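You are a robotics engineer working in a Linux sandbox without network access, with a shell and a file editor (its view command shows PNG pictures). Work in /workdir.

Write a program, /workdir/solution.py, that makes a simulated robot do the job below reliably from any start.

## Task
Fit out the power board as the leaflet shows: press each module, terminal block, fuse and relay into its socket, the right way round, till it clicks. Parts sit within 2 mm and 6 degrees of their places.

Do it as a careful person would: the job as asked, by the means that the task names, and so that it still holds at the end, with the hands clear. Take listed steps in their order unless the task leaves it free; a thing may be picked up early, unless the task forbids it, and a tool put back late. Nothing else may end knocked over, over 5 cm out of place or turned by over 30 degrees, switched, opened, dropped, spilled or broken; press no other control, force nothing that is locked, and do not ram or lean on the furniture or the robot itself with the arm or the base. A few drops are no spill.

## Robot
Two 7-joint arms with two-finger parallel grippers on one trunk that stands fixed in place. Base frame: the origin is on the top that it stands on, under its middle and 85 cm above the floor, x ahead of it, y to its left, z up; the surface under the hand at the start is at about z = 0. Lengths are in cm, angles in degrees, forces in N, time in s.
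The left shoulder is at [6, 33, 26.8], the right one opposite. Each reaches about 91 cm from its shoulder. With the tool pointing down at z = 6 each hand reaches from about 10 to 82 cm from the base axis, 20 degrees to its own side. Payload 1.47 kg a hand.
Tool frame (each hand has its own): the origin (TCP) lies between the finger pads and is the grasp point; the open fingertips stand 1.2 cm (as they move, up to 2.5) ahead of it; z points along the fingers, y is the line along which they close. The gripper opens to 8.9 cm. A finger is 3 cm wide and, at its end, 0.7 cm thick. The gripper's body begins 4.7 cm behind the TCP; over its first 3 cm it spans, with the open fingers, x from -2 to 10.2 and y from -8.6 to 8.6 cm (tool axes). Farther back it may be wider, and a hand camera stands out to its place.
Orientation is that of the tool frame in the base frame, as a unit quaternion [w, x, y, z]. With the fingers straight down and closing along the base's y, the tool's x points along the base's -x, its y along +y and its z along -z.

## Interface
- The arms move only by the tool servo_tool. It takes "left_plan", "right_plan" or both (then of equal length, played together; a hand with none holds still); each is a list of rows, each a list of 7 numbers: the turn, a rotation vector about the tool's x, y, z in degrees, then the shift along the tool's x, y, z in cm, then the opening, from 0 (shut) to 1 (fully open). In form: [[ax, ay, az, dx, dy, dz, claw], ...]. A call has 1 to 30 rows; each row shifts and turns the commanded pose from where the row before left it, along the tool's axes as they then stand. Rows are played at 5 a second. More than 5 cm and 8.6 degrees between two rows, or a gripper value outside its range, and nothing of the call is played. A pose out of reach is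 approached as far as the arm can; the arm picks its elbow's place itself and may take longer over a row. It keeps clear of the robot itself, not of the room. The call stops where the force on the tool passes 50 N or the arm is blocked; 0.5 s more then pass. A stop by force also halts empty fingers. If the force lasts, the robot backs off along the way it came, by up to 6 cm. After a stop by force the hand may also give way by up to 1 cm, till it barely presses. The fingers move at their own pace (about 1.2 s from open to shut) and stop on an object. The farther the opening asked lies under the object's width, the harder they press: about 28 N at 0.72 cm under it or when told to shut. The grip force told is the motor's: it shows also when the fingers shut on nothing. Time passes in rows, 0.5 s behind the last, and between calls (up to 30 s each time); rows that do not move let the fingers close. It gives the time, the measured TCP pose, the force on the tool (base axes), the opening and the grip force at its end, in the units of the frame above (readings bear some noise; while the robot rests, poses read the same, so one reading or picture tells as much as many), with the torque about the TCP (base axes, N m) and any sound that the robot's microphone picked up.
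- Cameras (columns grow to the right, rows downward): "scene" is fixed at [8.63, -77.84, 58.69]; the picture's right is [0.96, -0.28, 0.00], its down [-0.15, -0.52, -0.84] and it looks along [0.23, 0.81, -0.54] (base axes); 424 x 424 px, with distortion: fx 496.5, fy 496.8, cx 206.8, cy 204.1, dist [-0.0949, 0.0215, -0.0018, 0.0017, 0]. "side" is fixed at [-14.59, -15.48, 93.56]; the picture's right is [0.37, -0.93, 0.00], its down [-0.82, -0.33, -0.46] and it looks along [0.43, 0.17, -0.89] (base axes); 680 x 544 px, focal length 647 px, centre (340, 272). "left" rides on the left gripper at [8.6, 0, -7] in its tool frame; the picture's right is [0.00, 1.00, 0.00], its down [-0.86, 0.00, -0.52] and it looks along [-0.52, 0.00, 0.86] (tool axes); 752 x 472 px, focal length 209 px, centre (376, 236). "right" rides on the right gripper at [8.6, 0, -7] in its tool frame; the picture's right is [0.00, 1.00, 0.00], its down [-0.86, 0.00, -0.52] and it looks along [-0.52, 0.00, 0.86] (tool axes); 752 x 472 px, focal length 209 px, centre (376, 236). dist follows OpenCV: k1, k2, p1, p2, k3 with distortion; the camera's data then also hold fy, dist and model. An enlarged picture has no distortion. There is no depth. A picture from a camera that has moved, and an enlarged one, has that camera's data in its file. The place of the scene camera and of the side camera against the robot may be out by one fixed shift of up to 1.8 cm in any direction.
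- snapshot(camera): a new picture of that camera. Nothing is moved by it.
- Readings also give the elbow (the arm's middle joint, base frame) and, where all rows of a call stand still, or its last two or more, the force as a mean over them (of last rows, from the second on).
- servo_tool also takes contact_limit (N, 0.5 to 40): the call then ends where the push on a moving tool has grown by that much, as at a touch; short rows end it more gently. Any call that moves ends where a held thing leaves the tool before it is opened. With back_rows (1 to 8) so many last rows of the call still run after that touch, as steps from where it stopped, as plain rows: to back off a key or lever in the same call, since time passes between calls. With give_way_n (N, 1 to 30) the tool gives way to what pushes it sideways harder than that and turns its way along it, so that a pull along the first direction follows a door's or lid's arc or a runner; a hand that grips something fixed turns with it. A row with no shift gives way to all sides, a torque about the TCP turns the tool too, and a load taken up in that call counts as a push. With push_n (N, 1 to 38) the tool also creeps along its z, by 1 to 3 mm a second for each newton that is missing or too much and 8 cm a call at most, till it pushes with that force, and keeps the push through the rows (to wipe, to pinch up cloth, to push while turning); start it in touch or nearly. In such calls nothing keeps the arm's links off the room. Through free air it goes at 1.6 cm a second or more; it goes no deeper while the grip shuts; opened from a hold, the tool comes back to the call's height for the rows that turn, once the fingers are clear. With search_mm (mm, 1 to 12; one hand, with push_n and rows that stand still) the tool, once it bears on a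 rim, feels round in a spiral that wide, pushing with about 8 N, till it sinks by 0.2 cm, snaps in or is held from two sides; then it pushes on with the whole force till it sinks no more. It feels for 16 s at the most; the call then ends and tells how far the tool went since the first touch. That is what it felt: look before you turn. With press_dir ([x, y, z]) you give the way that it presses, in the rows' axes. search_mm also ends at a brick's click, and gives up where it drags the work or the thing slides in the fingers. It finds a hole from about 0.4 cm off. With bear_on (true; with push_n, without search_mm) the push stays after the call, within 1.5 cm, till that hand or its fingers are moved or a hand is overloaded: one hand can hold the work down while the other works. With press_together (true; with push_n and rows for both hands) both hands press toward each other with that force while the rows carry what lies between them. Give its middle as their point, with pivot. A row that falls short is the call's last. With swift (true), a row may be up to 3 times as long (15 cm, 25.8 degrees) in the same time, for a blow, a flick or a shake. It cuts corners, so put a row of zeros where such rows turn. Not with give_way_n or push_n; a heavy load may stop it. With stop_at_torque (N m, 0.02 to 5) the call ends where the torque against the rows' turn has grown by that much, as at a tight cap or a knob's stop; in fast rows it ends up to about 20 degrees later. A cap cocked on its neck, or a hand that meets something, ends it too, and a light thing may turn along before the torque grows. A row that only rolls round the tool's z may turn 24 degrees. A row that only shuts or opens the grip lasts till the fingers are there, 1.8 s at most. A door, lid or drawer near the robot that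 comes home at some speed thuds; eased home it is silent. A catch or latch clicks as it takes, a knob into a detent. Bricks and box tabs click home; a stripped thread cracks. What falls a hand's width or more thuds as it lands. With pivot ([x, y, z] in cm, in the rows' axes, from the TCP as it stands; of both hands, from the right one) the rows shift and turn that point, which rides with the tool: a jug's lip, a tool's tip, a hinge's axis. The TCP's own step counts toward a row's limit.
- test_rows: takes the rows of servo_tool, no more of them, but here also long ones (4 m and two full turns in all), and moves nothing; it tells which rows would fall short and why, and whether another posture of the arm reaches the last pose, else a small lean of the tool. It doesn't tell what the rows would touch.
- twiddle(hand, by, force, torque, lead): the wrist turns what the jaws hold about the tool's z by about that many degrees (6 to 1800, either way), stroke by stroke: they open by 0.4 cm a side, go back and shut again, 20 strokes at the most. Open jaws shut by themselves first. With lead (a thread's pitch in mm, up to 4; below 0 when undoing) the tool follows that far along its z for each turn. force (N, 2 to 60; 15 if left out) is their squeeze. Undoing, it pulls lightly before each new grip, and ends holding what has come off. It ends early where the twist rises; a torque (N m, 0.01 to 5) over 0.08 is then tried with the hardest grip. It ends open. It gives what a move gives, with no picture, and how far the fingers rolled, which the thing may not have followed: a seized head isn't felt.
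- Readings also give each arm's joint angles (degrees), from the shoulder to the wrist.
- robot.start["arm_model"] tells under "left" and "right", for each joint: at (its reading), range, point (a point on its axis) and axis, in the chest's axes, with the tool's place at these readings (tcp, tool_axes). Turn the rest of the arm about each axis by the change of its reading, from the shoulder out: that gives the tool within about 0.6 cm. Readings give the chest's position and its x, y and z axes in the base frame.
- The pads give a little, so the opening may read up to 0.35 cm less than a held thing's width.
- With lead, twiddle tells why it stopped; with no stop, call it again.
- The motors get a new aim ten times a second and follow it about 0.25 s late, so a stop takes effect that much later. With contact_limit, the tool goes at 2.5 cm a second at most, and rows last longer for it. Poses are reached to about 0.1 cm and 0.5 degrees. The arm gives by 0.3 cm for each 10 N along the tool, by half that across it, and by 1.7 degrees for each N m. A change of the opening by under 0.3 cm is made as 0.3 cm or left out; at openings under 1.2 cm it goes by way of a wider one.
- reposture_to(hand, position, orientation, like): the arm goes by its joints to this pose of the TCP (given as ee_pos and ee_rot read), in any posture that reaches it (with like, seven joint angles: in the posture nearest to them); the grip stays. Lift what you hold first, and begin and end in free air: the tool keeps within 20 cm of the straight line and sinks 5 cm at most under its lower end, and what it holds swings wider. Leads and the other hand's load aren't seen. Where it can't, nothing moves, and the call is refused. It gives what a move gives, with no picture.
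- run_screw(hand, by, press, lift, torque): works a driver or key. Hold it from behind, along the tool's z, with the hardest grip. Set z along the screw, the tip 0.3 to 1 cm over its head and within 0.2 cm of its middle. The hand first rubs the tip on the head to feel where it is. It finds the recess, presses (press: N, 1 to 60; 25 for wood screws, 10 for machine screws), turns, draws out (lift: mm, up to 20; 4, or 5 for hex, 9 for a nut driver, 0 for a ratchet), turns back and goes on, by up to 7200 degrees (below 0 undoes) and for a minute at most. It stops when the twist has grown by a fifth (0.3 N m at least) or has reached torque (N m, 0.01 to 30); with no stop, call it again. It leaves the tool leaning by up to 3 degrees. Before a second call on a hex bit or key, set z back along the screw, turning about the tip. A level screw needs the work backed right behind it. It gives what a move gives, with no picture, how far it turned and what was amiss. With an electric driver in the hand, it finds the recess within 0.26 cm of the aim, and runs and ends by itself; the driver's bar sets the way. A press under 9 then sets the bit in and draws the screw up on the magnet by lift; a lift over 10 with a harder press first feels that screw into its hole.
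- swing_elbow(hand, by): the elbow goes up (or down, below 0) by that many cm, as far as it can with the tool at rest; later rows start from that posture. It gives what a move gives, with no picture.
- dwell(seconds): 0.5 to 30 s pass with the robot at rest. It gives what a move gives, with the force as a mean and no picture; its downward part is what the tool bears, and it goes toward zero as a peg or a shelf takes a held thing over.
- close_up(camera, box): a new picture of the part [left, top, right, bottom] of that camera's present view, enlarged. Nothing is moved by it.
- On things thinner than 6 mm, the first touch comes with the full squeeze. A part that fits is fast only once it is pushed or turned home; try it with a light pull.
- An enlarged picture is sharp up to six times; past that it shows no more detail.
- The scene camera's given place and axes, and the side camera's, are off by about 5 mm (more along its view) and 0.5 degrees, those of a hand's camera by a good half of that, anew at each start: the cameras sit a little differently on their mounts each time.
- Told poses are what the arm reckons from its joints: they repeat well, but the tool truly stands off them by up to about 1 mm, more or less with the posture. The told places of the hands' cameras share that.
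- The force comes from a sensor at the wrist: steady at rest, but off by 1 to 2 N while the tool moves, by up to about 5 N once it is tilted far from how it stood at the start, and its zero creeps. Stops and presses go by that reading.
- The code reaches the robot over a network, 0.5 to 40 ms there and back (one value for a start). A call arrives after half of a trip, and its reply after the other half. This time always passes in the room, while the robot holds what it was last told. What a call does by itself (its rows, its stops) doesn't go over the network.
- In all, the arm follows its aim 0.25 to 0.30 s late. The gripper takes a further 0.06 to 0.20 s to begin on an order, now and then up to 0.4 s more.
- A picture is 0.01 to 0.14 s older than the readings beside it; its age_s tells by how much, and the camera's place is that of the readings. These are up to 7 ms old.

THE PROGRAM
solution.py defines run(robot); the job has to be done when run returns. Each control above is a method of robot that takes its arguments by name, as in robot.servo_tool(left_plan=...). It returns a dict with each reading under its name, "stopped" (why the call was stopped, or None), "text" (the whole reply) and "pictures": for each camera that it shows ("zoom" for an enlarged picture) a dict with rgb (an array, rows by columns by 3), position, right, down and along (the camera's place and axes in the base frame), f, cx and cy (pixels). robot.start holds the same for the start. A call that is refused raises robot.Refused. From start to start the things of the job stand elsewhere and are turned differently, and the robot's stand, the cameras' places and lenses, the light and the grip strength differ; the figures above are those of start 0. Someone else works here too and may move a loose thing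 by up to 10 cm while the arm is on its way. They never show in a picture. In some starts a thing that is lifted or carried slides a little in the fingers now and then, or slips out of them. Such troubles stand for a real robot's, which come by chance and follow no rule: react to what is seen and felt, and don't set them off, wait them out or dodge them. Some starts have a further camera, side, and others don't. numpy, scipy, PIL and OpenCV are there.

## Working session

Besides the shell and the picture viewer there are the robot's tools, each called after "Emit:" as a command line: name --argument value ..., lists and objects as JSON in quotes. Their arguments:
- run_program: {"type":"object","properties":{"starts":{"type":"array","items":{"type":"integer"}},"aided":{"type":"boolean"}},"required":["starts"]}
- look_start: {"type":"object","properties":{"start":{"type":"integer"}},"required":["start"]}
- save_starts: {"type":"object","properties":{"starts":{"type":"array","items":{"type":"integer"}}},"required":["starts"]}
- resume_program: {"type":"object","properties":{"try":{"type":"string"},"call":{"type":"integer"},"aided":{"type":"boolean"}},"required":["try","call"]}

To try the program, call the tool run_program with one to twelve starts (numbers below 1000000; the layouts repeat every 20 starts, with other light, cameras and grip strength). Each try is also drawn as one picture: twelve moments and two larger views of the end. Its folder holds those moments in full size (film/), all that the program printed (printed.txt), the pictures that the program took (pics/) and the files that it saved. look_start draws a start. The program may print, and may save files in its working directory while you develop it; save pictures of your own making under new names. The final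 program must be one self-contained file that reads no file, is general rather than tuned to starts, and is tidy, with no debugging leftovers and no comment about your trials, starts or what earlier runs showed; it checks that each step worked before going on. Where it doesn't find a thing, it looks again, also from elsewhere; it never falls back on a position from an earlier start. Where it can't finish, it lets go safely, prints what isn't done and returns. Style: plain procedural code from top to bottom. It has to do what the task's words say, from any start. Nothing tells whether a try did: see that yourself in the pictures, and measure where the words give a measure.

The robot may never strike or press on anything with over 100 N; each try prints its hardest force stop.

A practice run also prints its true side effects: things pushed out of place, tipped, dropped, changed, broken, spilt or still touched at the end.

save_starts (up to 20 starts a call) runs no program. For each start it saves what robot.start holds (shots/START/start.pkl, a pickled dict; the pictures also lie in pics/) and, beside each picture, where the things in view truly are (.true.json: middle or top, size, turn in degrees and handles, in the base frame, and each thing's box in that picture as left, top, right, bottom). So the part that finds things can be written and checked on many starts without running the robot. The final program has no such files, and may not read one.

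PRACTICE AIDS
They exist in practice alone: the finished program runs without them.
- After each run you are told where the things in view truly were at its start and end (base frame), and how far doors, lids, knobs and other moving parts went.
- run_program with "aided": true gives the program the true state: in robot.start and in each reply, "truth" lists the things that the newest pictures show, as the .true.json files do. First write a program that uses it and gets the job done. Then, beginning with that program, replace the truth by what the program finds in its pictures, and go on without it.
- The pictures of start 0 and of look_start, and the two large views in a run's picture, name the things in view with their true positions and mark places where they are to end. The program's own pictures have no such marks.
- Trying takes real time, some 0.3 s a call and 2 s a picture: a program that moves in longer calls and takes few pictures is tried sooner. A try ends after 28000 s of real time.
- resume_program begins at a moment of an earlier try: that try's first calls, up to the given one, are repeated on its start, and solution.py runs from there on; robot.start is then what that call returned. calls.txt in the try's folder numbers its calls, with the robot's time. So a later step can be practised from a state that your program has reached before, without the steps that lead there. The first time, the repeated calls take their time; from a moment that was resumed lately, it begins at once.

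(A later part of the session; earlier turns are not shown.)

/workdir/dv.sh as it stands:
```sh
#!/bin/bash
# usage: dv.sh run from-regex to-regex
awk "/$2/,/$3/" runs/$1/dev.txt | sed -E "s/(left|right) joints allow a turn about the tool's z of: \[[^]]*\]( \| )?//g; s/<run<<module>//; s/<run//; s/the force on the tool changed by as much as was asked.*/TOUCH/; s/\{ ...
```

```bash
cd /workdir; grep -nE "=====|SETBACK|PLAN|STANDING|REFUSED|board_nearby|EXC" runs/018_start41/dev.txt | cut -c1-200 | awk 'NR<=75'
```

```text
53:===== controller module t 74.2 call 56
59:PLAN plan_direct left ax1 w1.81/3.0 f0.82 tip [ 0.    0.   -0.08] z [ 0.  0. -1.] cost -23.2 0.6s
80:   board_nearby v 26 [-0.01  0.01  0.03] [ 0.   -0.01  0.  ]
99:   board_nearby v 27 [-0.02  0.03  0.02] [ 0.   -0.01  0.  ]
102:   STANDING (array([-0.  , -0.02,  0.01]), array([0.06, 1.01, 0.23]))
104:===== RESULT controller module True
105:===== driver module t 144.9 call 112
109:PLAN plan_direct left ax1 w0.90/2.1 f0.83 tip [0.55 0.   0.41] z [ 0.  0. -1.] cost -22.2 1.3s
126:   board_nearby v 37 [-0.04  0.02  0.02] [ 0.   -0.   -0.03]
144:   board_nearby v 38 [-0.05  0.03  0.02] [ 0.01 -0.01 -0.02]
147:   STANDING (array([-0.01, -0.  ,  0.06]), array([-0.91, -1.68, -0.04]))
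149:===== RESULT driver module True
150:===== large terminal block t 197.3 call 163
155:PLAN plan_direct left ax0 w1.50/2.7 f0.96 tip [ 0.    0.   -0.42] z [ 0.  0. -1.] cost -27.9 0.7s
172:   board_nearby v 48 [ 0.01 -0.    0.  ] [ 0.01  0.   -0.01]
189:   board_nearby v 49 [ 0.04 -0.    0.02] [0.02 0.01 0.06]
192:   STANDING (array([-0.01, -0.02,  0.15]), array([0.88, 0.06, 0.34]))
194:===== RESULT large terminal block True
195:===== small terminal block t 248.7 call 213
201:PLAN plan_direct none 0.3s
202:PLAN plan_handover none 0.8s
203:PLAN plan_any_grip left ax0 w1.50/2.7 f0.80 tip [ 0.   -0.15 -0.74] z [ 0.   -0.97 -0.26] cost -21.5 0.2s
230:PLAN plan_direct none 0.3s
231:PLAN plan_handover left ax0 w1.50/2.7 f0.58 tip [ 0.   -0.57 -1.1 ] z [ 0. -1. -0.] cost -24.8 2.2s 
270:   board_nearby v 71 [-0.01  0.02 -0.02] [-0. -0. -0.]
282:   board_nearby v 72 [ 0.04  0.01 -0.03] [-0.   -0.   -0.06]
285:   STANDING (array([0.03, 0.  , 0.19]), array([-0.51,  0.54, -0.71]))
287:===== RESULT small terminal block True
288:===== red blade fuse t 389.2 call 317
292:PLAN plan_direct none 0.7s
293:PLAN plan_handover none 1.0s
294:PLAN plan_any_grip none 1.0s
295:PLAN plan_push right [25.76 14.67  3.58] [1.3  2.25 0.  ] 1.0s
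320:PLAN plan_direct none 0.4s
321:PLAN plan_handover none 0.6s
322:PLAN plan_any_grip none 0.4s
323:PLAN plan_push none 0.4s
324:SETBACK __init__<fit_once<fit neither hand can get at the red blade fuse
330:PLAN plan_direct none 0.4s
331:PLAN plan_handover none 0.6s
332:PLAN plan_any_grip none 0.5s
333:PLAN plan_push none 0.4s
334:SETBACK __init__<fit_once<fit neither hand can get at the red blade fuse
340:PLAN plan_direct none 0.4s
341:PLAN plan_handover none 0.5s
342:PLAN plan_any_grip none 0.4s
343:PLAN plan_push none 0.3s
344:SETBACK __init__<fit_once<fit neither hand can get at the red blade fuse
350:PLAN plan_direct none 0.4s
351:PLAN plan_handover none 0.5s
352:PLAN plan_any_grip none 0.4s
353:PLAN plan_push none 0.3s
354:SETBACK __init__<fit_once<fit neither hand can get at the red blade fuse
360:PLAN plan_direct none 0.4s
361:PLAN plan_handover none 0.5s
362:PLAN plan_any_grip none 0.4s
363:PLAN plan_push none 0.3s
364:SETBACK __init__<fit_once<fit neither hand can get at the red blade fuse
370:PLAN plan_direct none 0.4s
371:PLAN plan_handover none 0.5s
372:PLAN plan_any_grip none 0.4s
373:PLAN plan_push none 0.3s
374:SETBACK __init__<fit_once<fit neither hand can get at the red blade fuse
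380:PLAN plan_direct none 0.4s
381:PLAN plan_handover none 0.6s
382:PLAN plan_any_grip none 0.5s
383:PLAN plan_push none 0.4s
384:SETBACK __init__<fit_once<fit neither hand can get at the red blade fuse
390:PLAN plan_direct none 0.4s
391:PLAN plan_handover none 0.5s
392:PLAN plan_any_grip none 0.5s
393:PLAN plan_push none 0.4s
394:SETBACK __init__<fit_once<fit neither hand can get at the red blade fuse
400:PLAN plan_direct none 0.4s
401:PLAN plan_handover none 0.5s
```

View /workdir/runs/018_start41/film.png

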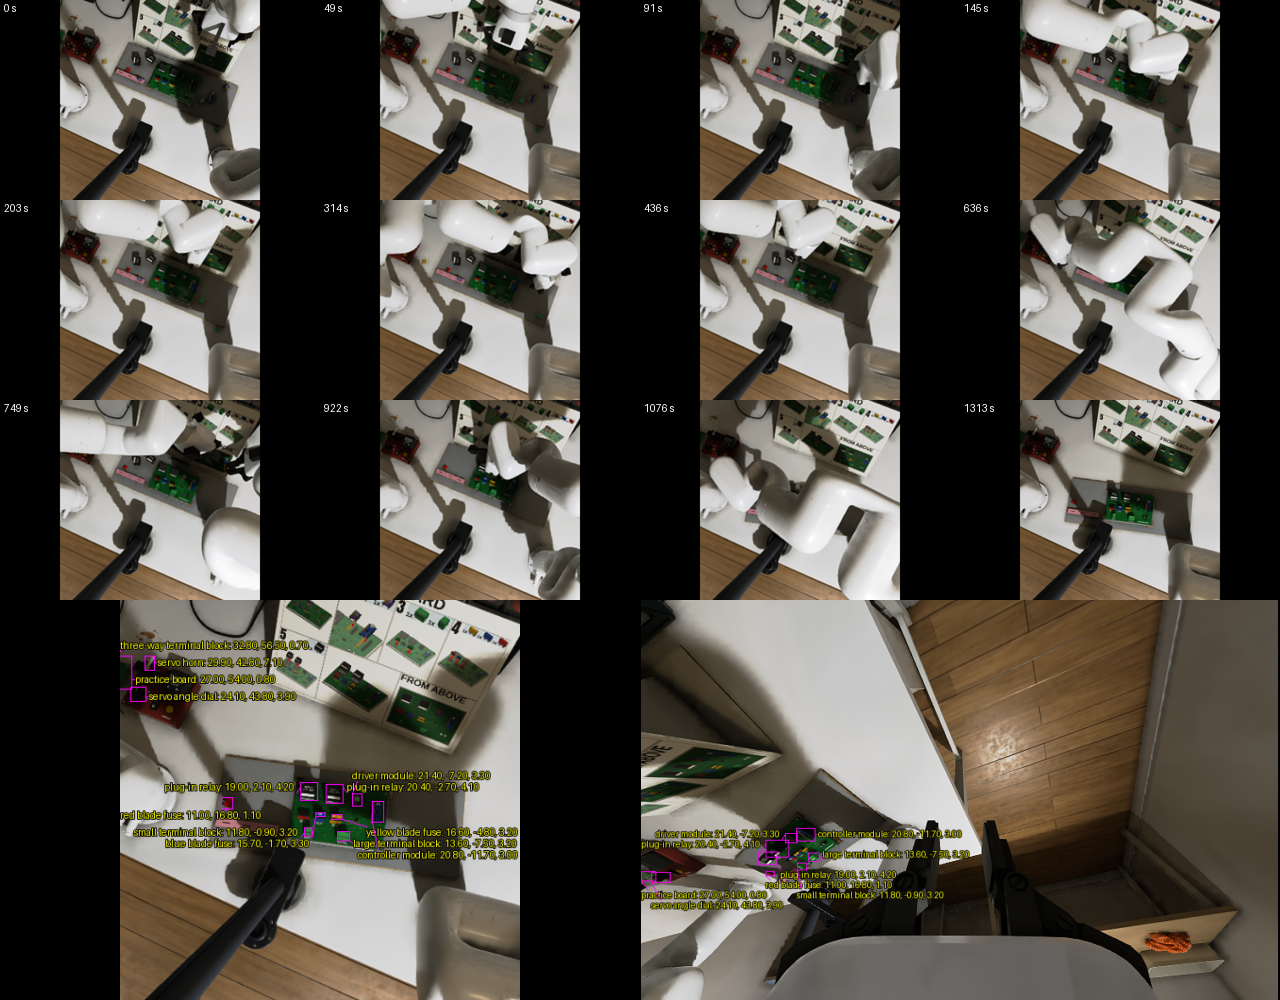

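```bash
cd /workdir && ./dv.sh 018_start41 "===== red" "neither" 200 | head -40; echo ....; awk '/===== RESULT plug-in relay/{n++} n>=2' runs/018_start41/dev.txt | grep -E "PLAN plan_push|PLAN plan_any_grip [lr]|push<|pose_in red|grasp" | sed -E "s/the force on the tool changed by as much as was asked.*/TOUCH/; s/ +/ /g" | cut -c1-170 | head -50
```

```text
===== red blade fuse t 389.2 call 317
#318 t390.8 swing<travel<visit r [22.27 7.18 10.91] q [ 66 4 2 134 0 43 68] 
#321 t393.6 swing<travel<visit r [11.1 15.2 11. ] q [ 66 12 19 123 -6 45 28] 
 pose_in red blade fuse [74, 75] [25.47 17.17 1.18] tilt 87 score 11.8 merit 0.37 lead 4.1
PLAN plan_direct none 0.7s
PLAN plan_handover none 1.0s
PLAN plan_any_grip none 1.0s
PLAN plan_push right [25.76 14.67 3.58] [1.3 2.25 0. ] 1.0s
#324 t400.1 set_fingers<approach<push r [11.09 15.18 10.96] F [0.4 0.3 0. ] w 0.0 g 20.2 
#325 t402.1 swing<travel<visit r [25.79 14.62 11.11] q [ 83 18 -16 116 7 48 93] 
 track track<push v [76] sup 0.30 d(tool) [-0.03 0.04 -0.01] [0. 0. 0.]
#328 t405.7 push<fit_once<fit r cl6 [25.76 14.65 6.59] F [0.1 1. 0.2] w 0.0 g 20.1 
#329 t408.7 push<fit_once<fit r cl3 [25.77 14.64 3.6 ] F [0.1 0.4 0.3] w 0.0 g 20.3 
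#330 t412.0 push<fit_once<fit r cl5 [26.97 16.7 3.82] F [0.7 0.7 1.8] w 0.0 g 20.3 stopped in row 13 (right hand): TOUCH
#331 t413.8 push<fit_once<fit r [26.76 16.42 11.07] F [ 0.4 0.6 -0.4] w 0.0 g 19.8 
 route right 2 0.0s
#332 t416.4 swing<travel<park r [ 24.64 -30.53 26.31] q [ 31 -74 -8 160 -16 86 63] 
#333 t418.6 swing<travel<park r [ 27.48 -57.98 30.44] q [ 8 -41 -41 129 -26 86 -1] 
#334 t422.7 swing<travel<visit l [30.66 17.15 26.61] q [ 78 -40 -37 137 -17 83 -128] 
 pose_in red blade fuse [77] [26.02 18.7 1.5 ] tilt 96 score 5.9 merit 0.29 lead 0.2
 pose_in yellow blade fuse [77] [25.05 28.49 -0.2 ] tilt 93 score 5.4 merit 0.26 lead 0.1
 pose_in plug-in relay [77] [25.36 20.72 2.68] tilt 17 score 4.8 merit 0.19 lead 0.1
 pose_in plug-in relay [77] [11.97 31.91 2.23] tilt 37 score 3.6 merit 0.13 lead 0.7
 pose_in red blade fuse [78] [26.03 18.7 1.25] tilt 85 score 6.2 merit 0.32 lead 0.2
 pose_in yellow blade fuse [78] [25.09 28.55 -0.47] tilt 87 score 5.6 merit 0.31 lead 0.1
 pose_in plug-in relay [78] [29.62 14.46 3.03] tilt 2 score 12.4 merit 0.44 lead 4.4
 pose_in plug-in relay [78] [32.8 9.44 2.65] tilt 1 score 12.9 merit 0.40 lead 2.1
 pose_in plug-in relay [78] [25.34 20.69 2.83] tilt 21 score 4.8 merit 0.18 lead 0.9
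#338 t432.3 swing<travel<visit l [33.56 9.94 19.22] q [ 74 -15 -31 135 -10 66 5] 
#339 t435.8 swing<travel<visit l [35.78 6.15 8.41] q [ 77 8 -31 133 -6 50 140] 
#342 t440.2 swing<travel<visit l [23.53 2.79 8.49] q [-33 -32 91 138 36 62 151] 
 pose_in red blade fuse [79, 80] [26. 18.7 1.16] tilt 87 score 12.8 merit 0.39 lead 5.1
PLAN plan_direct none 0.4s
PLAN plan_handover none 0.6s
PLAN plan_any_grip none 0.4s
PLAN plan_push none 0.4s
SETBACK __init__<fit_once<fit neither hand can get at the red blade fuse
===== red blade fuse t 924.5 call 742
#743 t926.2 swing<travel<visit r [31.57 5.18 10.17] q [ 79 9 -23 129 5 43 -7] 
#746 t929.3 swing<travel<visit r [14.7 9.74 10.18] q [ 88 5 -9 134 1 41 -12] 
....
 pose_in red blade fuse [168, 169] [26.07 18.78 1.17] tilt 88 score 12.0 merit 0.36 lead 4.5
PLAN plan_push right [26.04 15.73 3.73] [1.3 2.25 0. ] 0.6s
#753 t942.5 push<fit_once<fit r {'contact_limit': 6} [26.04 15.66 6.72] F [ 0.8 0.2 -0.3] w 0.0 g 23.0 
#754 t945.5 push<fit_once<fit r {'contact_limit': 3} [26.08 15.66 3.66] F [ 0.4 0.4 -0.3] w 0.0 g 22.5 
#755 t948.6 push<fit_once<fit r {'contact_limit': 5} [27.38 17.9 3.71] F [0.8 0.4 0.1] w 0.0 g 23.3 
#756 t950.4 push<fit_once<fit r [27.29 17.69 11.22] F [ 0.9 0.7 -0.5] w 0.0 g 22.6 
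 pose_in red blade fuse [171] [26.11 19.57 1.13] tilt 83 score 5.7 merit 0.27 lead 0.1
 pose_in red blade fuse [172] [26.12 19.56 1.02] tilt 76 score 6.0 merit 0.32 lead 1.1
 pose_in red blade fuse [173, 174] [26.65 19.29 2.25] tilt 103 score 0.3 merit -0.00 lead 0.5
 pose_in red blade fuse [175] [10.86 16.65 0.85] tilt 92 score 6.1 merit 0.35 lead 0.0
 pose_in red blade fuse [177, 178] [10.89 16.78 1.12] tilt 87 score 12.1 merit 0.39 lead 4.8
 pose_in red blade fuse [179, 180] [11.01 16.88 1.16] tilt 88 score 11.7 merit 0.35 lead 4.3
 pose_in red blade fuse [181, 182] [11.03 16.9 1.13] tilt 88 score 11.5 merit 0.33 lead 3.7
 pose_in red blade fuse [183, 184] [10.99 16.89 1.23] tilt 87 score 11.7 merit 0.34 lead 4.6
 pose_in red blade fuse [185, 186] [11. 16.84 1.17] tilt 88 score 11.6 merit 0.34 lead 4.0
 pose_in red blade fuse [187, 188] [11.04 16.87 1.14] tilt 87 score 12.0 merit 0.36 lead 4.0
 pose_in red blade fuse [189, 190] [11.04 16.85 1.21] tilt 87 score 12.1 merit 0.37 lead 3.9
 pose_in red blade fuse [191, 192] [10.99 16.85 1.16] tilt 87 score 11.6 merit 0.34 lead 4.4
 pose_in red blade fuse [193, 194] [11. 16.84 1.2 ] tilt 87 score 11.5 merit 0.34 lead 3.6
```

```bash
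cd /workdir && ./dv.sh 018_start41 "^#756 " "pose_in red blade fuse .177" 220 | grep -v "pose_in" | head -24; cat dev/vw.py; python3 dev/vw.py 018_start41 171r 173r 174r 175r
```

```text
#756 t950.4 push<fit_once<fit r [27.29 17.69 11.22] F [ 0.9 0.7 -0.5] w 0.0 g 22.6 
 route right 2 0.0s
#757 t952.4 swing<travel<park r [ 27.45 -13.46 14.73] q [ 50 -28 1 158 -16 54 23] 
#758 t954.8 swing<travel<park r [ 27.6 -57.84 30.42] q [ 8 -41 -41 129 -26 86 -1] 
#759 t958.9 swing<travel<visit l [30.64 18.66 26.58] q [ 77 -43 -38 138 -19 84 -128] 
#763 t964.5 swing<travel<visit l [33.8 11.08 19.41] q [ 73 -17 -31 136 -11 66 4] 
#764 t967.9 swing<travel<visit l [35.93 6.97 8.24] q [ 77 8 -32 134 -7 49 140] 
#767 t970.5 swing<travel<visit l [20.25 4.73 8.29] q [ 82 -12 -12 156 -25 40 120] 
#770 t976.0 swing<travel<visit l [30.12 14.02 18.17] q [ 63 -28 -18 149 -19 63 -16] 
#771 t979.4 swing<travel<visit l [30.62 26.98 26.53] q [ 50 -44 -28 142 -15 86 -148] 
#775 t983.1 swing<travel<visit l [23.36 6.62 8.07] q [ 52 -8 -1 151 14 46 -140] 
 route left 2 0.0s
#778 t986.1 swing<travel<park l [26.72 24.67 21.23] q [ 36 -47 -16 155 -6 77 -92] 
#779 t988.7 swing<travel<park l [27.48 57.97 30.48] q [ 8 -41 -41 129 -26 86 -1] 
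 route right 2 0.0s
#780 t991.5 swing<travel<visit r [ 43.16 -24.56 28.42] q [ 3 -22 19 131 -15 69 1] 
#781 t993.4 swing<travel<visit r [17.58 7.41 14.3 ] q [ 1 -2 76 132 -6 52 5] 
#782 t995.2 swing<travel<visit r [16.64 16.97 10.76] q [ 57 21 23 111 -11 55 -4] 
# usage: vw.py run view... ; overlays of the last fit
import sys; exec(open('/workdir/dev/lib.py').read()); sys.path.insert(0,'/workdir/dev'); from mont import mont
V=load2(sys.argv[1]); K={k.name:k for k in KINDS}; ims=[]
for a in sys.argv[2:]:
    v=V[int(a.rstrip('rp'))]; im=show(v)
    if not a.endswith('r'):
        for name,T,T0 in v.fits[-1:]:
            for p in outline(K[name].model,T0 if a.endswith('p') else T,v).pixel: cv2.circle(im,tuple((p*16).round().astype(int)),16,(255,0,255),-1,cv2.LINE_AA,4)
    cv2.putText(im,a+' '+v.caller[:40],(5,20),0,0.6,(0,255,255),2); ims.append(im)
mont(ims,2 if len(ims)<5 else 3,scale=0.85 if len(ims)<5 else 0.62)
```

View /tmp/m.png

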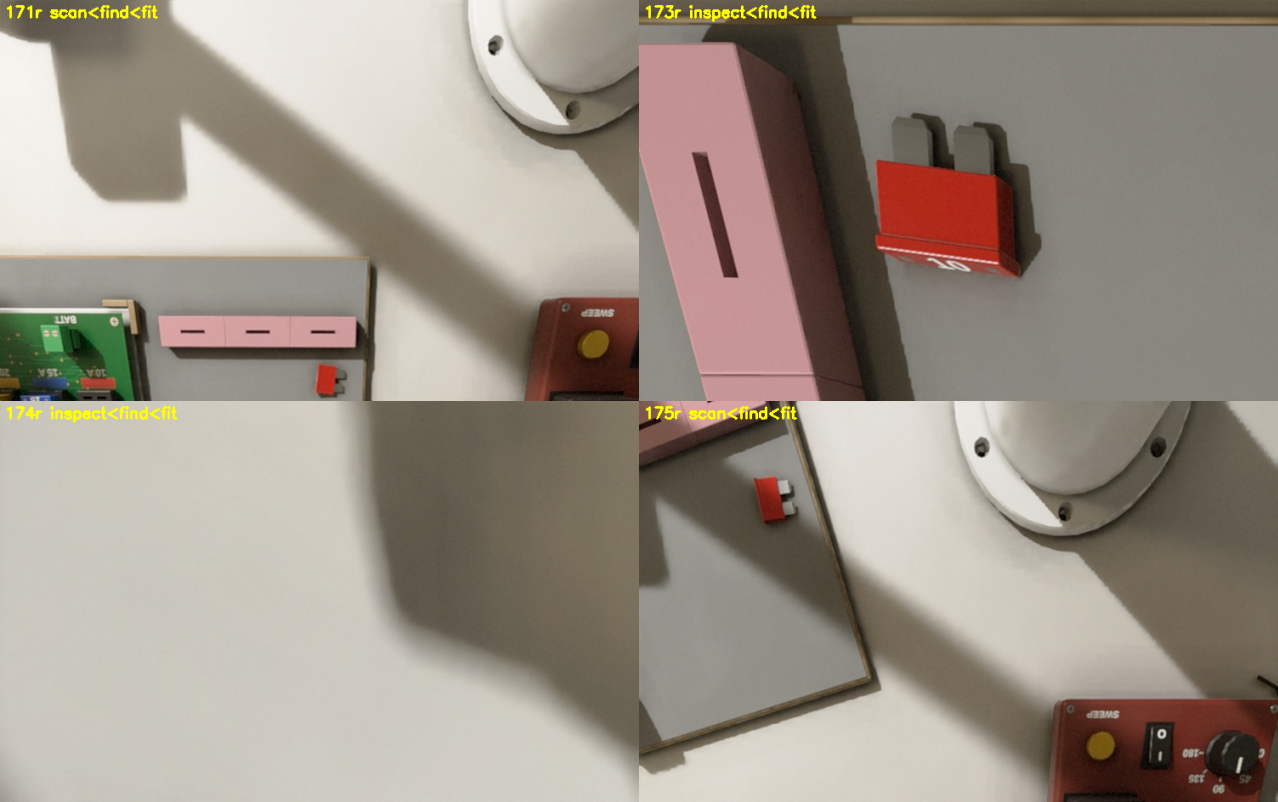

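```bash
cd /workdir && for r in 45 47; do ./dv.sh 018_start$r "===== driver" "STANDING" 200 | grep -vE "press<|swing<" | head -34; echo; done
```

```text
===== driver module t 142.0 call 111
 pose_in driver module [29, 30] [ 30.92 -21.7 1.91] tilt 1 score 14.6 merit 0.36 lead 9.0
PLAN plan_direct left ax1 w0.90/2.1 f0.84 tip [0. 0. 0.41] z [ 0. 0. -1.] cost -23.4 1.2s
#118 t151.1 set_fingers<approach<pick_up l [36.77 -8.77 11.78] F [-0.3 0. -0.1] w 2.11 g 0.2 
 track track<close_in v [31] sup 0.45 d(tool) [-0.02 0.04 -0.01] [0. 0. 0.]
#122 t158.4 close_in<pick_up<fit_once l cl6 [ 30.91 -21.57 6.24] F [-0.1 0.2 -0.1] w 2.11 g 0.1 
 track track<close_in v [31, 32] sup 0.41 d(tool) [ 0. -0.01 -0.01] [0. 0. 0.]
#125 t160.4 close_in<pick_up<fit_once l cl6 [ 30.95 -21.65 5.94] F [-0.2 0. 0. ] w 2.11 g 0.0 
#126 t162.0 grasp<pick_up<fit_once l cl3 [ 30.9 -21.64 4.37] F [-0.3 0.1 -0.2] w 2.11 g 0.0 
#127 t163.3 set_fingers<grasp<pick_up l [ 30.93 -21.64 4.4 ] F [ 0. 0.1 -0.1] w 0.9 g 28.5 
#128 t164.3 pick_up<fit_once<fit l [ 30.95 -21.65 5.63] F [-0.1 -0.2 -0.1] w 0.9 g 27.6 
#129 t165.5 pick_up<fit_once<fit l [ 30.89 -21.68 11.93] F [-0.2 0. -0.4] w 0.9 g 27.6 
 track track<seen_in_hand v [33] sup 0.33 d(tool) [-0. 0.06 -0. ] [0.13 0.07 0.02]
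 track track<seen_in_hand v [34] sup 0.28 d(tool) [ 0. 0. -0.] [ 0.04 -0.05 0. ]
 track track<seen_in_hand v [35] sup 0.32 d(tool) [ 0.01 -0. 0. ] [-0.01 -0.2 -0.03]
#138 t176.7 put_in<fit_once<fit l cl8 [30.99 -0.94 7.59] F [0. 0. 0.2] w 0.9 g 27.6 
 track track<seen_in_hand v [36] sup 0.31 d(tool) [ 0. -0. 0.] [-0.04 -0.06 -0.04]
 board_nearby v 37 [ 0.01 -0.04 0.06] [ 0.01 -0. 0.01]
#142 t179.0 put_in<fit_once<fit l cl4 [31.04 -0.93 6.77] F [-0.2 0.1 -0.2] w 0.9 g 28.3 
#143 t181.0 put_in<fit_once<fit l cl3 [31.1 -0.98 6.4 ] F [0.1 0.1 1. ] w 0.9 g 27.3 stopped in row 7 (left hand): TOUCH
#158 t192.7 ease_off<put_in<fit_once l [31.05 -1.01 5.8 ] F [ 0.3 -0.5 0.9] w 0.9 g 28.0 
#159 t193.8 set_fingers<release<open_and_leave l [31.04 -1. 5.78] F [-0.2 -0.2 0.1] w 2.08 g 0.0 
#160 t195.6 open_and_leave<put_in<fit_once l cl10 [31.07 -0.96 8.8 ] F [ 0. 0. -0.1] w 2.08 g 0.1 
 board_nearby v 38 [ 0.04 -0.05 0.05] [ 0.01 -0. 0.03]
 track track<standing_in_socket v [39] sup 0.37 d(tool) [0.01 0.01 0.01] [-0.28 0.03 -0.12]
 track track<standing_in_socket v [39] sup 0.38 d(tool) [0.04 0.01 0.36] [-0.42 -1.17 0.04]
 STANDING (array([ 0.03, -0.02, 0.06]), array([-0.41, 1.17, -0.05]))

===== driver module t 158.7 call 119
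 route left 2 0.0s
 pose_in large terminal block [29] [ 19.9 -17.38 2.02] tilt 120 score 5.8 merit 0.25 lead 0.5
 pose_in small terminal block [29] [ 19.83 -17.21 1.4 ] tilt 87 score 4.0 merit 0.16 lead 0.7
 pose_in small terminal block [29] [ 17.59 -21.35 0.79] tilt 4 score 3.2 merit 0.25 lead 0.3
 pose_in plug-in relay [29] [ 14.14 -31.53 2. ] tilt 79 score 5.2 merit 0.05 lead 0.2
 pose_in plug-in relay [29] [ 11.2 -35.19 1.67] tilt 9 score 3.6 merit 0.11 lead 1.7
 pose_in plug-in relay [29] [ 11.64 -34.52 1.73] tilt 11 score 3.7 merit 0.08 lead 0.2
 pose_in large terminal block [31] [ 19.83 -17.22 2.76] tilt 169 score 4.7 merit 0.29 lead 0.0
 pose_in small terminal block [31] [ 19.89 -17.32 2.39] tilt 119 score 3.2 merit 0.15 lead 0.1
 pose_in red blade fuse [33] [17.73 14.92 -0.11] tilt 86 score 4.9 merit 0.27 lead 0.2
 pose_in plug-in relay [33] [13.69 8.79 1.09] tilt 80 score 4.7 merit 0.19 lead 0.0
 pose_in yellow blade fuse [34] [25.05 17.65 1.11] tilt 94 score 5.1 merit 0.29 lead 0.5
 pose_in plug-in relay [34] [25.38 19.26 2.48] tilt 14 score 5.6 merit 0.24 lead 0.4
 pose_in red blade fuse [35] [17.58 14.6 0.12] tilt 77 score 4.3 merit 0.23 lead 0.1
 pose_in yellow blade fuse [35] [24.93 17.67 1.6 ] tilt 76 score 5.8 merit 0.31 lead 0.3
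 pose_in yellow blade fuse [36] [24.94 17.56 1.27] tilt 62 score 5.8 merit 0.31 lead 0.4
 pose_in plug-in relay [36] [38.23 26.37 1.16] tilt 90 score 12.4 merit 0.36 lead 1.4
 pose_in plug-in relay [36] [32.72 11.54 2.13] tilt 3 score 11.0 merit 0.42 lead 0.1
 pose_in plug-in relay [36] [23.12 21.45 3.03] tilt 20 score 3.9 merit 0.18 lead 1.9
 pose_in plug-in relay [36] [34.57 21.48 3.24] tilt 14 score 4.6 merit 0.21 lead 0.0
 pose_in large terminal block [37] [ 19.81 -17.2 2.1 ] tilt 2 score 5.4 merit 0.14 lead 0.2
 pose_in small terminal block [37] [ 19.76 -16.7 2.14] tilt 1 score 3.4 merit 0.11 lead 0.1
 pose_in red blade fuse [37] [17.73 15.08 0.12] tilt 62 score 5.2 merit 0.30 lead 0.4
 pose_in large terminal block [38] [ 19.83 -17.25 2.03] tilt 2 score 5.5 merit 0.19 lead 1.6
 pose_in small terminal block [38] [ 20.04 -17.37 1.48] tilt 109 score 3.2 merit 0.10 lead 0.3
 pose_in blue blade fuse [38] [23.1 10.69 2.13] tilt 0 score 3.2 merit 0.41 lead 1.1
 pose_in plug-in relay [38] [32.81 12.03 2.33] tilt 2 score 13.3 merit 0.50 lead 0.1
 pose_in large terminal block [41] [ 19.69 -17.26 1.35] tilt 11 score 4.9 merit 0.20 lead 0.5
 pose_in small terminal block [41] [ 19.92 -17.24 2.41] tilt 139 score 3.3 merit 0.13 lead 0.2
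 pose_in large terminal block [42] [ 19.72 -17.21 1.54] tilt 9 score 5.4 merit 0.20 lead 0.1
 pose_in small terminal block [42] [ 19.95 -17.17 1.62] tilt 50 score 3.9 merit 0.20 lead 0.2
 pose_in red blade fuse [43] [17.67 14.79 0.65] tilt 75 score 4.8 merit 0.27 lead 0.4
 pose_in yellow blade fuse [43] [24.94 17.59 1.48] tilt 81 score 5.6 merit 0.28 lead 0.1
```

```bash
cd /workdir && python3 dev/vw.py 018_start45 29r 30r 32r 34r 36r 39r; cp /tmp/m.png /tmp/m1.png; ./dv.sh 018_start47 "===== driver" "STANDING" 200 | grep -E "driver|PLAN|track|TOUCH|snap" | head -24
```

```text
===== driver module t 158.7 call 119
 pose_in driver module [46] [ 35.47 -33.36 0.81] tilt 129 score 3.4 merit 0.12 lead 0.0
 pose_in driver module [47, 48] [ 35.31 -33.31 0.98] tilt 127 score 15.9 merit 0.34 lead 3.4
PLAN plan_direct none 1.3s
PLAN plan_handover left ax1 w1.57/2.8 f0.67 tip [-0.99 0. -0.87] z [-1. 0. 0.02] cost -24.9 3.5s 
 track track<close_in v [49] sup 0.34 d(tool) [-0.01 0.01 -0. ] [0. 0. 0.]
 track track<close_in v [49, 50] sup 0.33 d(tool) [-0. 0. -0.] [0. 0. 0.]
 track track<seen_in_hand v [51] sup 0.29 d(tool) [ 0.09 0.01 -0.2 ] [-0.02 -1.4 0.02]
 track track<seen_in_hand v [52] sup 0.30 d(tool) [-0. -0. 0.01] [ 0.14 -0.57 -0.04]
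 track track<hand_over v [53] sup 0.16 d(tool) [-0.1 -0.22 -0.08] [0. 0. 0.]
 track track<close_in v [54] sup 0.17 d(tool) [-0.02 -0.01 -0.01] [0. 0. 0.]
 track track<close_in v [54, 55] sup 0.16 d(tool) [0.01 0.02 0. ] [0. 0. 0.]
 track track<seen_in_hand v [56] sup 0.30 d(tool) [0.01 0.03 0.01] [-0.04 -0.09 0.06]
 track track<seen_in_hand v [57] sup 0.30 d(tool) [ 0. 0. -0.] [-0.1 0.03 0.04]
 track track<seen_in_hand v [58] sup 0.33 d(tool) [-0. 0. -0.] [ 0.01 0.04 -0.01]
 track track<seen_in_hand v [59] sup 0.31 d(tool) [ 0. -0. 0.] [ 0.05 -0.02 -0. ]
#222 t330.8 put_in<fit_once<fit r cl3 [30.99 -6. 6.74] F [0. 0.2 0.6] w 0.92 g 27.6 stopped in row 6 (right hand): TOUCH
 track track<standing_in_socket v [62] sup 0.30 d(tool) [ 0.01 -0.02 -0.28] [-0.88 -2.69 -0.78]
 track track<standing_in_socket v [62] sup 0.28 d(tool) [ 0.05 -0.03 0.07] [-0.57 -1.01 -0.55]
===== driver module t 1806.0 call 1246
===== RESULT driver module False
```

View /tmp/m1.png

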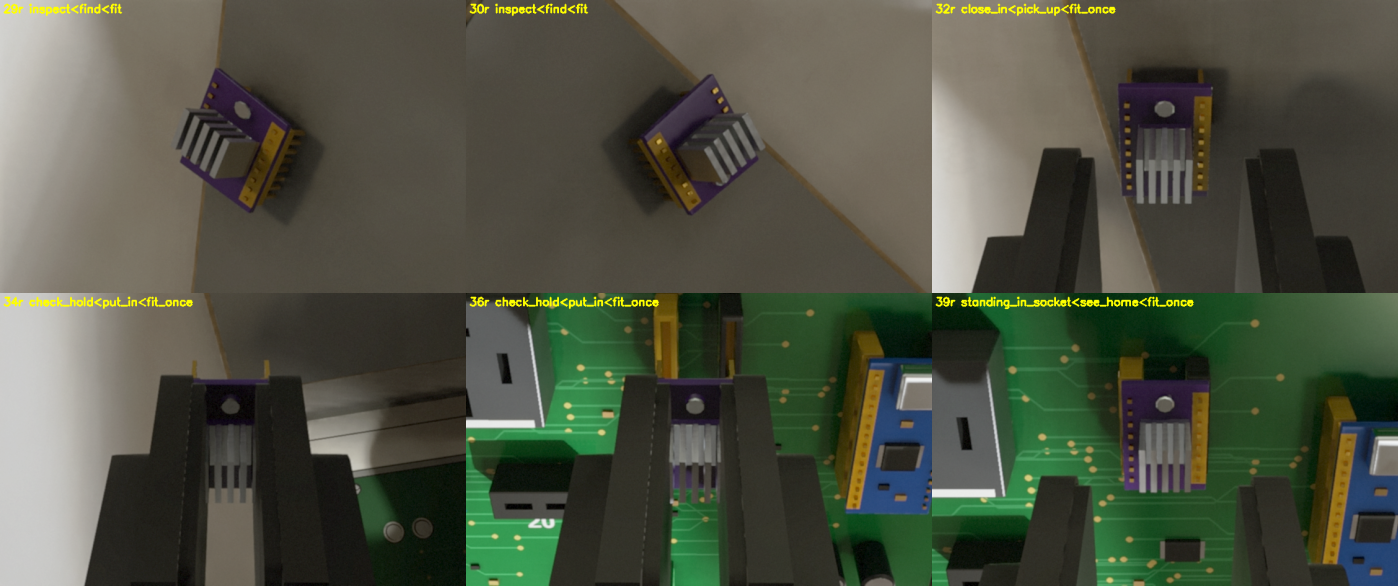

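```bash
cd /workdir && python3 dev/vw.py 018_start47 52 53 55 59 60r 62; ./dv.sh 018_start47 "^#21[5-9] " "did not go home" 170 | grep -v "^ track" | head -60
```

```text
#217 t326.8 put_in<fit_once<fit r cl8 [31.05 -6.07 8. ] F [0.2 0.2 0.4] w 0.92 g 28.6 
 board_nearby v 60 [-0.04 0.02 -0.01] [ 0.01 -0. -0.07]
#221 t329.1 put_in<fit_once<fit r cl4 [31.04 -6.05 7.1 ] F [-0.1 0.2 0.6] w 0.92 g 27.6 
#222 t330.8 put_in<fit_once<fit r cl3 [30.99 -6. 6.74] F [0. 0.2 0.6] w 0.92 g 27.6 stopped in row 6 (right hand): TOUCH
#223 t331.6 press<put_in<fit_once r [31. -6. 6.74] F [-0.8 -0.5 3.7] w 0.92 g 28.2 
#224 t332.3 press<put_in<fit_once r [31.03 -6. 6.71] F [-0.3 -0.5 7.6] w 0.88 g 28.5 
#225 t333.1 press<put_in<fit_once r [31.04 -5.99 6.7 ] F [-2.5 -1.5 12. ] w 0.88 g 27.6 
#226 t333.9 press<put_in<fit_once r [31.04 -5.97 6.69] F [-1.9 -0.6 13.7] w 0.88 g 28.0 
#227 t334.7 press<put_in<fit_once r [31.04 -5.97 6.69] F [-1.7 -0.6 13.6] w 0.88 g 27.8 
#228 t335.4 press<put_in<fit_once r [31.06 -5.94 6.68] F [-1.3 -0.3 16.1] w 0.88 g 28.1 
#229 t336.2 press<put_in<fit_once r [31.07 -5.94 6.68] F [-2.5 -1.3 19.6] w 0.88 g 28.2 
#230 t337.0 press<put_in<fit_once r [31.08 -5.94 6.67] F [-3.2 -1.6 24.8] w 0.88 g 28.3 
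#231 t337.8 press<put_in<fit_once r [31.06 -5.93 6.61] F [-1.8 -2.8 25.5] w 0.88 g 28.0 
#232 t338.5 press<put_in<fit_once r [31.05 -5.93 6.48] F [-2.8 -1.1 26.8] w 0.88 g 27.1 
#233 t339.3 press<put_in<fit_once r [31.05 -5.93 6.43] F [-2.8 -0.5 28.9] w 0.88 g 27.8 
#234 t340.1 press<put_in<fit_once r [31.08 -5.91 6.43] F [-2.3 -2.4 31.4] w 0.88 g 27.8 
#235 t340.9 press<put_in<fit_once r [31.08 -5.91 6.43] F [-1.7 -2. 34.1] w 0.88 g 27.7 
#236 t341.6 ease_off<put_in<fit_once r [31.06 -5.92 6.44] F [-0.3 -0.1 1.6] w 0.88 g 27.5 
#237 t342.6 set_fingers<release<open_and_leave r [31.06 -5.91 6.45] F [0. 0.5 1. ] w 2.12 g 0.5 
#238 t344.4 open_and_leave<put_in<fit_once r cl10 [31.07 -5.97 9.45] F [0.2 0.5 0.2] w 2.07 g 0.0 
 board_nearby v 61 [0. 0.05 0. ] [ 0.01 0. -0.07]
 STANDING (array([-0.02, -0.01, 0.28]), array([-2.7 , -0.89, 0.76]))
#243 t347.9 press_from_above<see_home<fit_once r [31.05 -5.99 13.39] F [0. 0.2 0.1] w 2.07 g 0.1 
#244 t349.0 set_fingers<press_from_above<see_home r [31.05 -6. 13.38] F [0.2 0.2 0.1] w 0.0 g 22.5 
#245 t349.9 swing<travel<visit r [31.08 -5.99 13.3 ] q [-24 -31 69 144 36 54 -71] 
 board_nearby v 63 [-0. 0.04 -0.01] [ 0. -0. -0.02]
#248 t353.7 press_from_above<see_home<fit_once r cl4 [31.07 -5.97 7.82] F [0.3 0.5 0.4] w 0.0 g 22.4 
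#249 t355.9 press_from_above<see_home<fit_once r cl3 [31.08 -5.93 7.34] F [-0.2 0.2 1. ] w 0.0 g 21.7 stopped in row 8 (right hand): TOUCH
#250 t356.6 press<press_from_above<see_home r [31.1 -5.93 7.33] F [-0.7 -0.3 3.7] w 0.0 g 21.9 
#251 t357.4 press<press_from_above<see_home r [31.13 -5.93 7.32] F [-1.4 -1.1 9. ] w 0.0 g 21.9 
#252 t358.2 press<press_from_above<see_home r [30.97 -6.02 6.9 ] F [0.3 0.3 0.3] w 0.0 g 22.5 
#253 t359.0 press<press_from_above<see_home r [31. -6.04 6.72] F [0.1 0.5 0.3] w 0.0 g 23.1 
#254 t359.8 press<press_from_above<see_home r [31.01 -6.08 6.64] F [0. 0.4 0.4] w 0.0 g 22.8 
#255 t360.5 press<press_from_above<see_home r [31.03 -6.07 6.43] F [0.2 0.3 0.5] w 0.0 g 22.8 
#256 t361.7 press_from_above<see_home<fit_once r [31.03 -6.06 9.41] F [0.1 0.2 0. ] w 0.0 g 22.2 
#257 t363.1 set_fingers<press_from_above<see_home r [31.04 -6.02 9.43] F [0.1 0.3 0.1] w 3.49 g 0.1 
 board_nearby v 64 [-0.02 0.07 0. ] [0. 0. 0.06]
 STANDING None
#262 t366.7 see_home<fit_once<fit r [31.01 -6.06 13.96] F [0.2 0.4 0.2] w 3.49 g 0.0 
SETBACK __init__<see_home<fit_once the driver module did not go home
```

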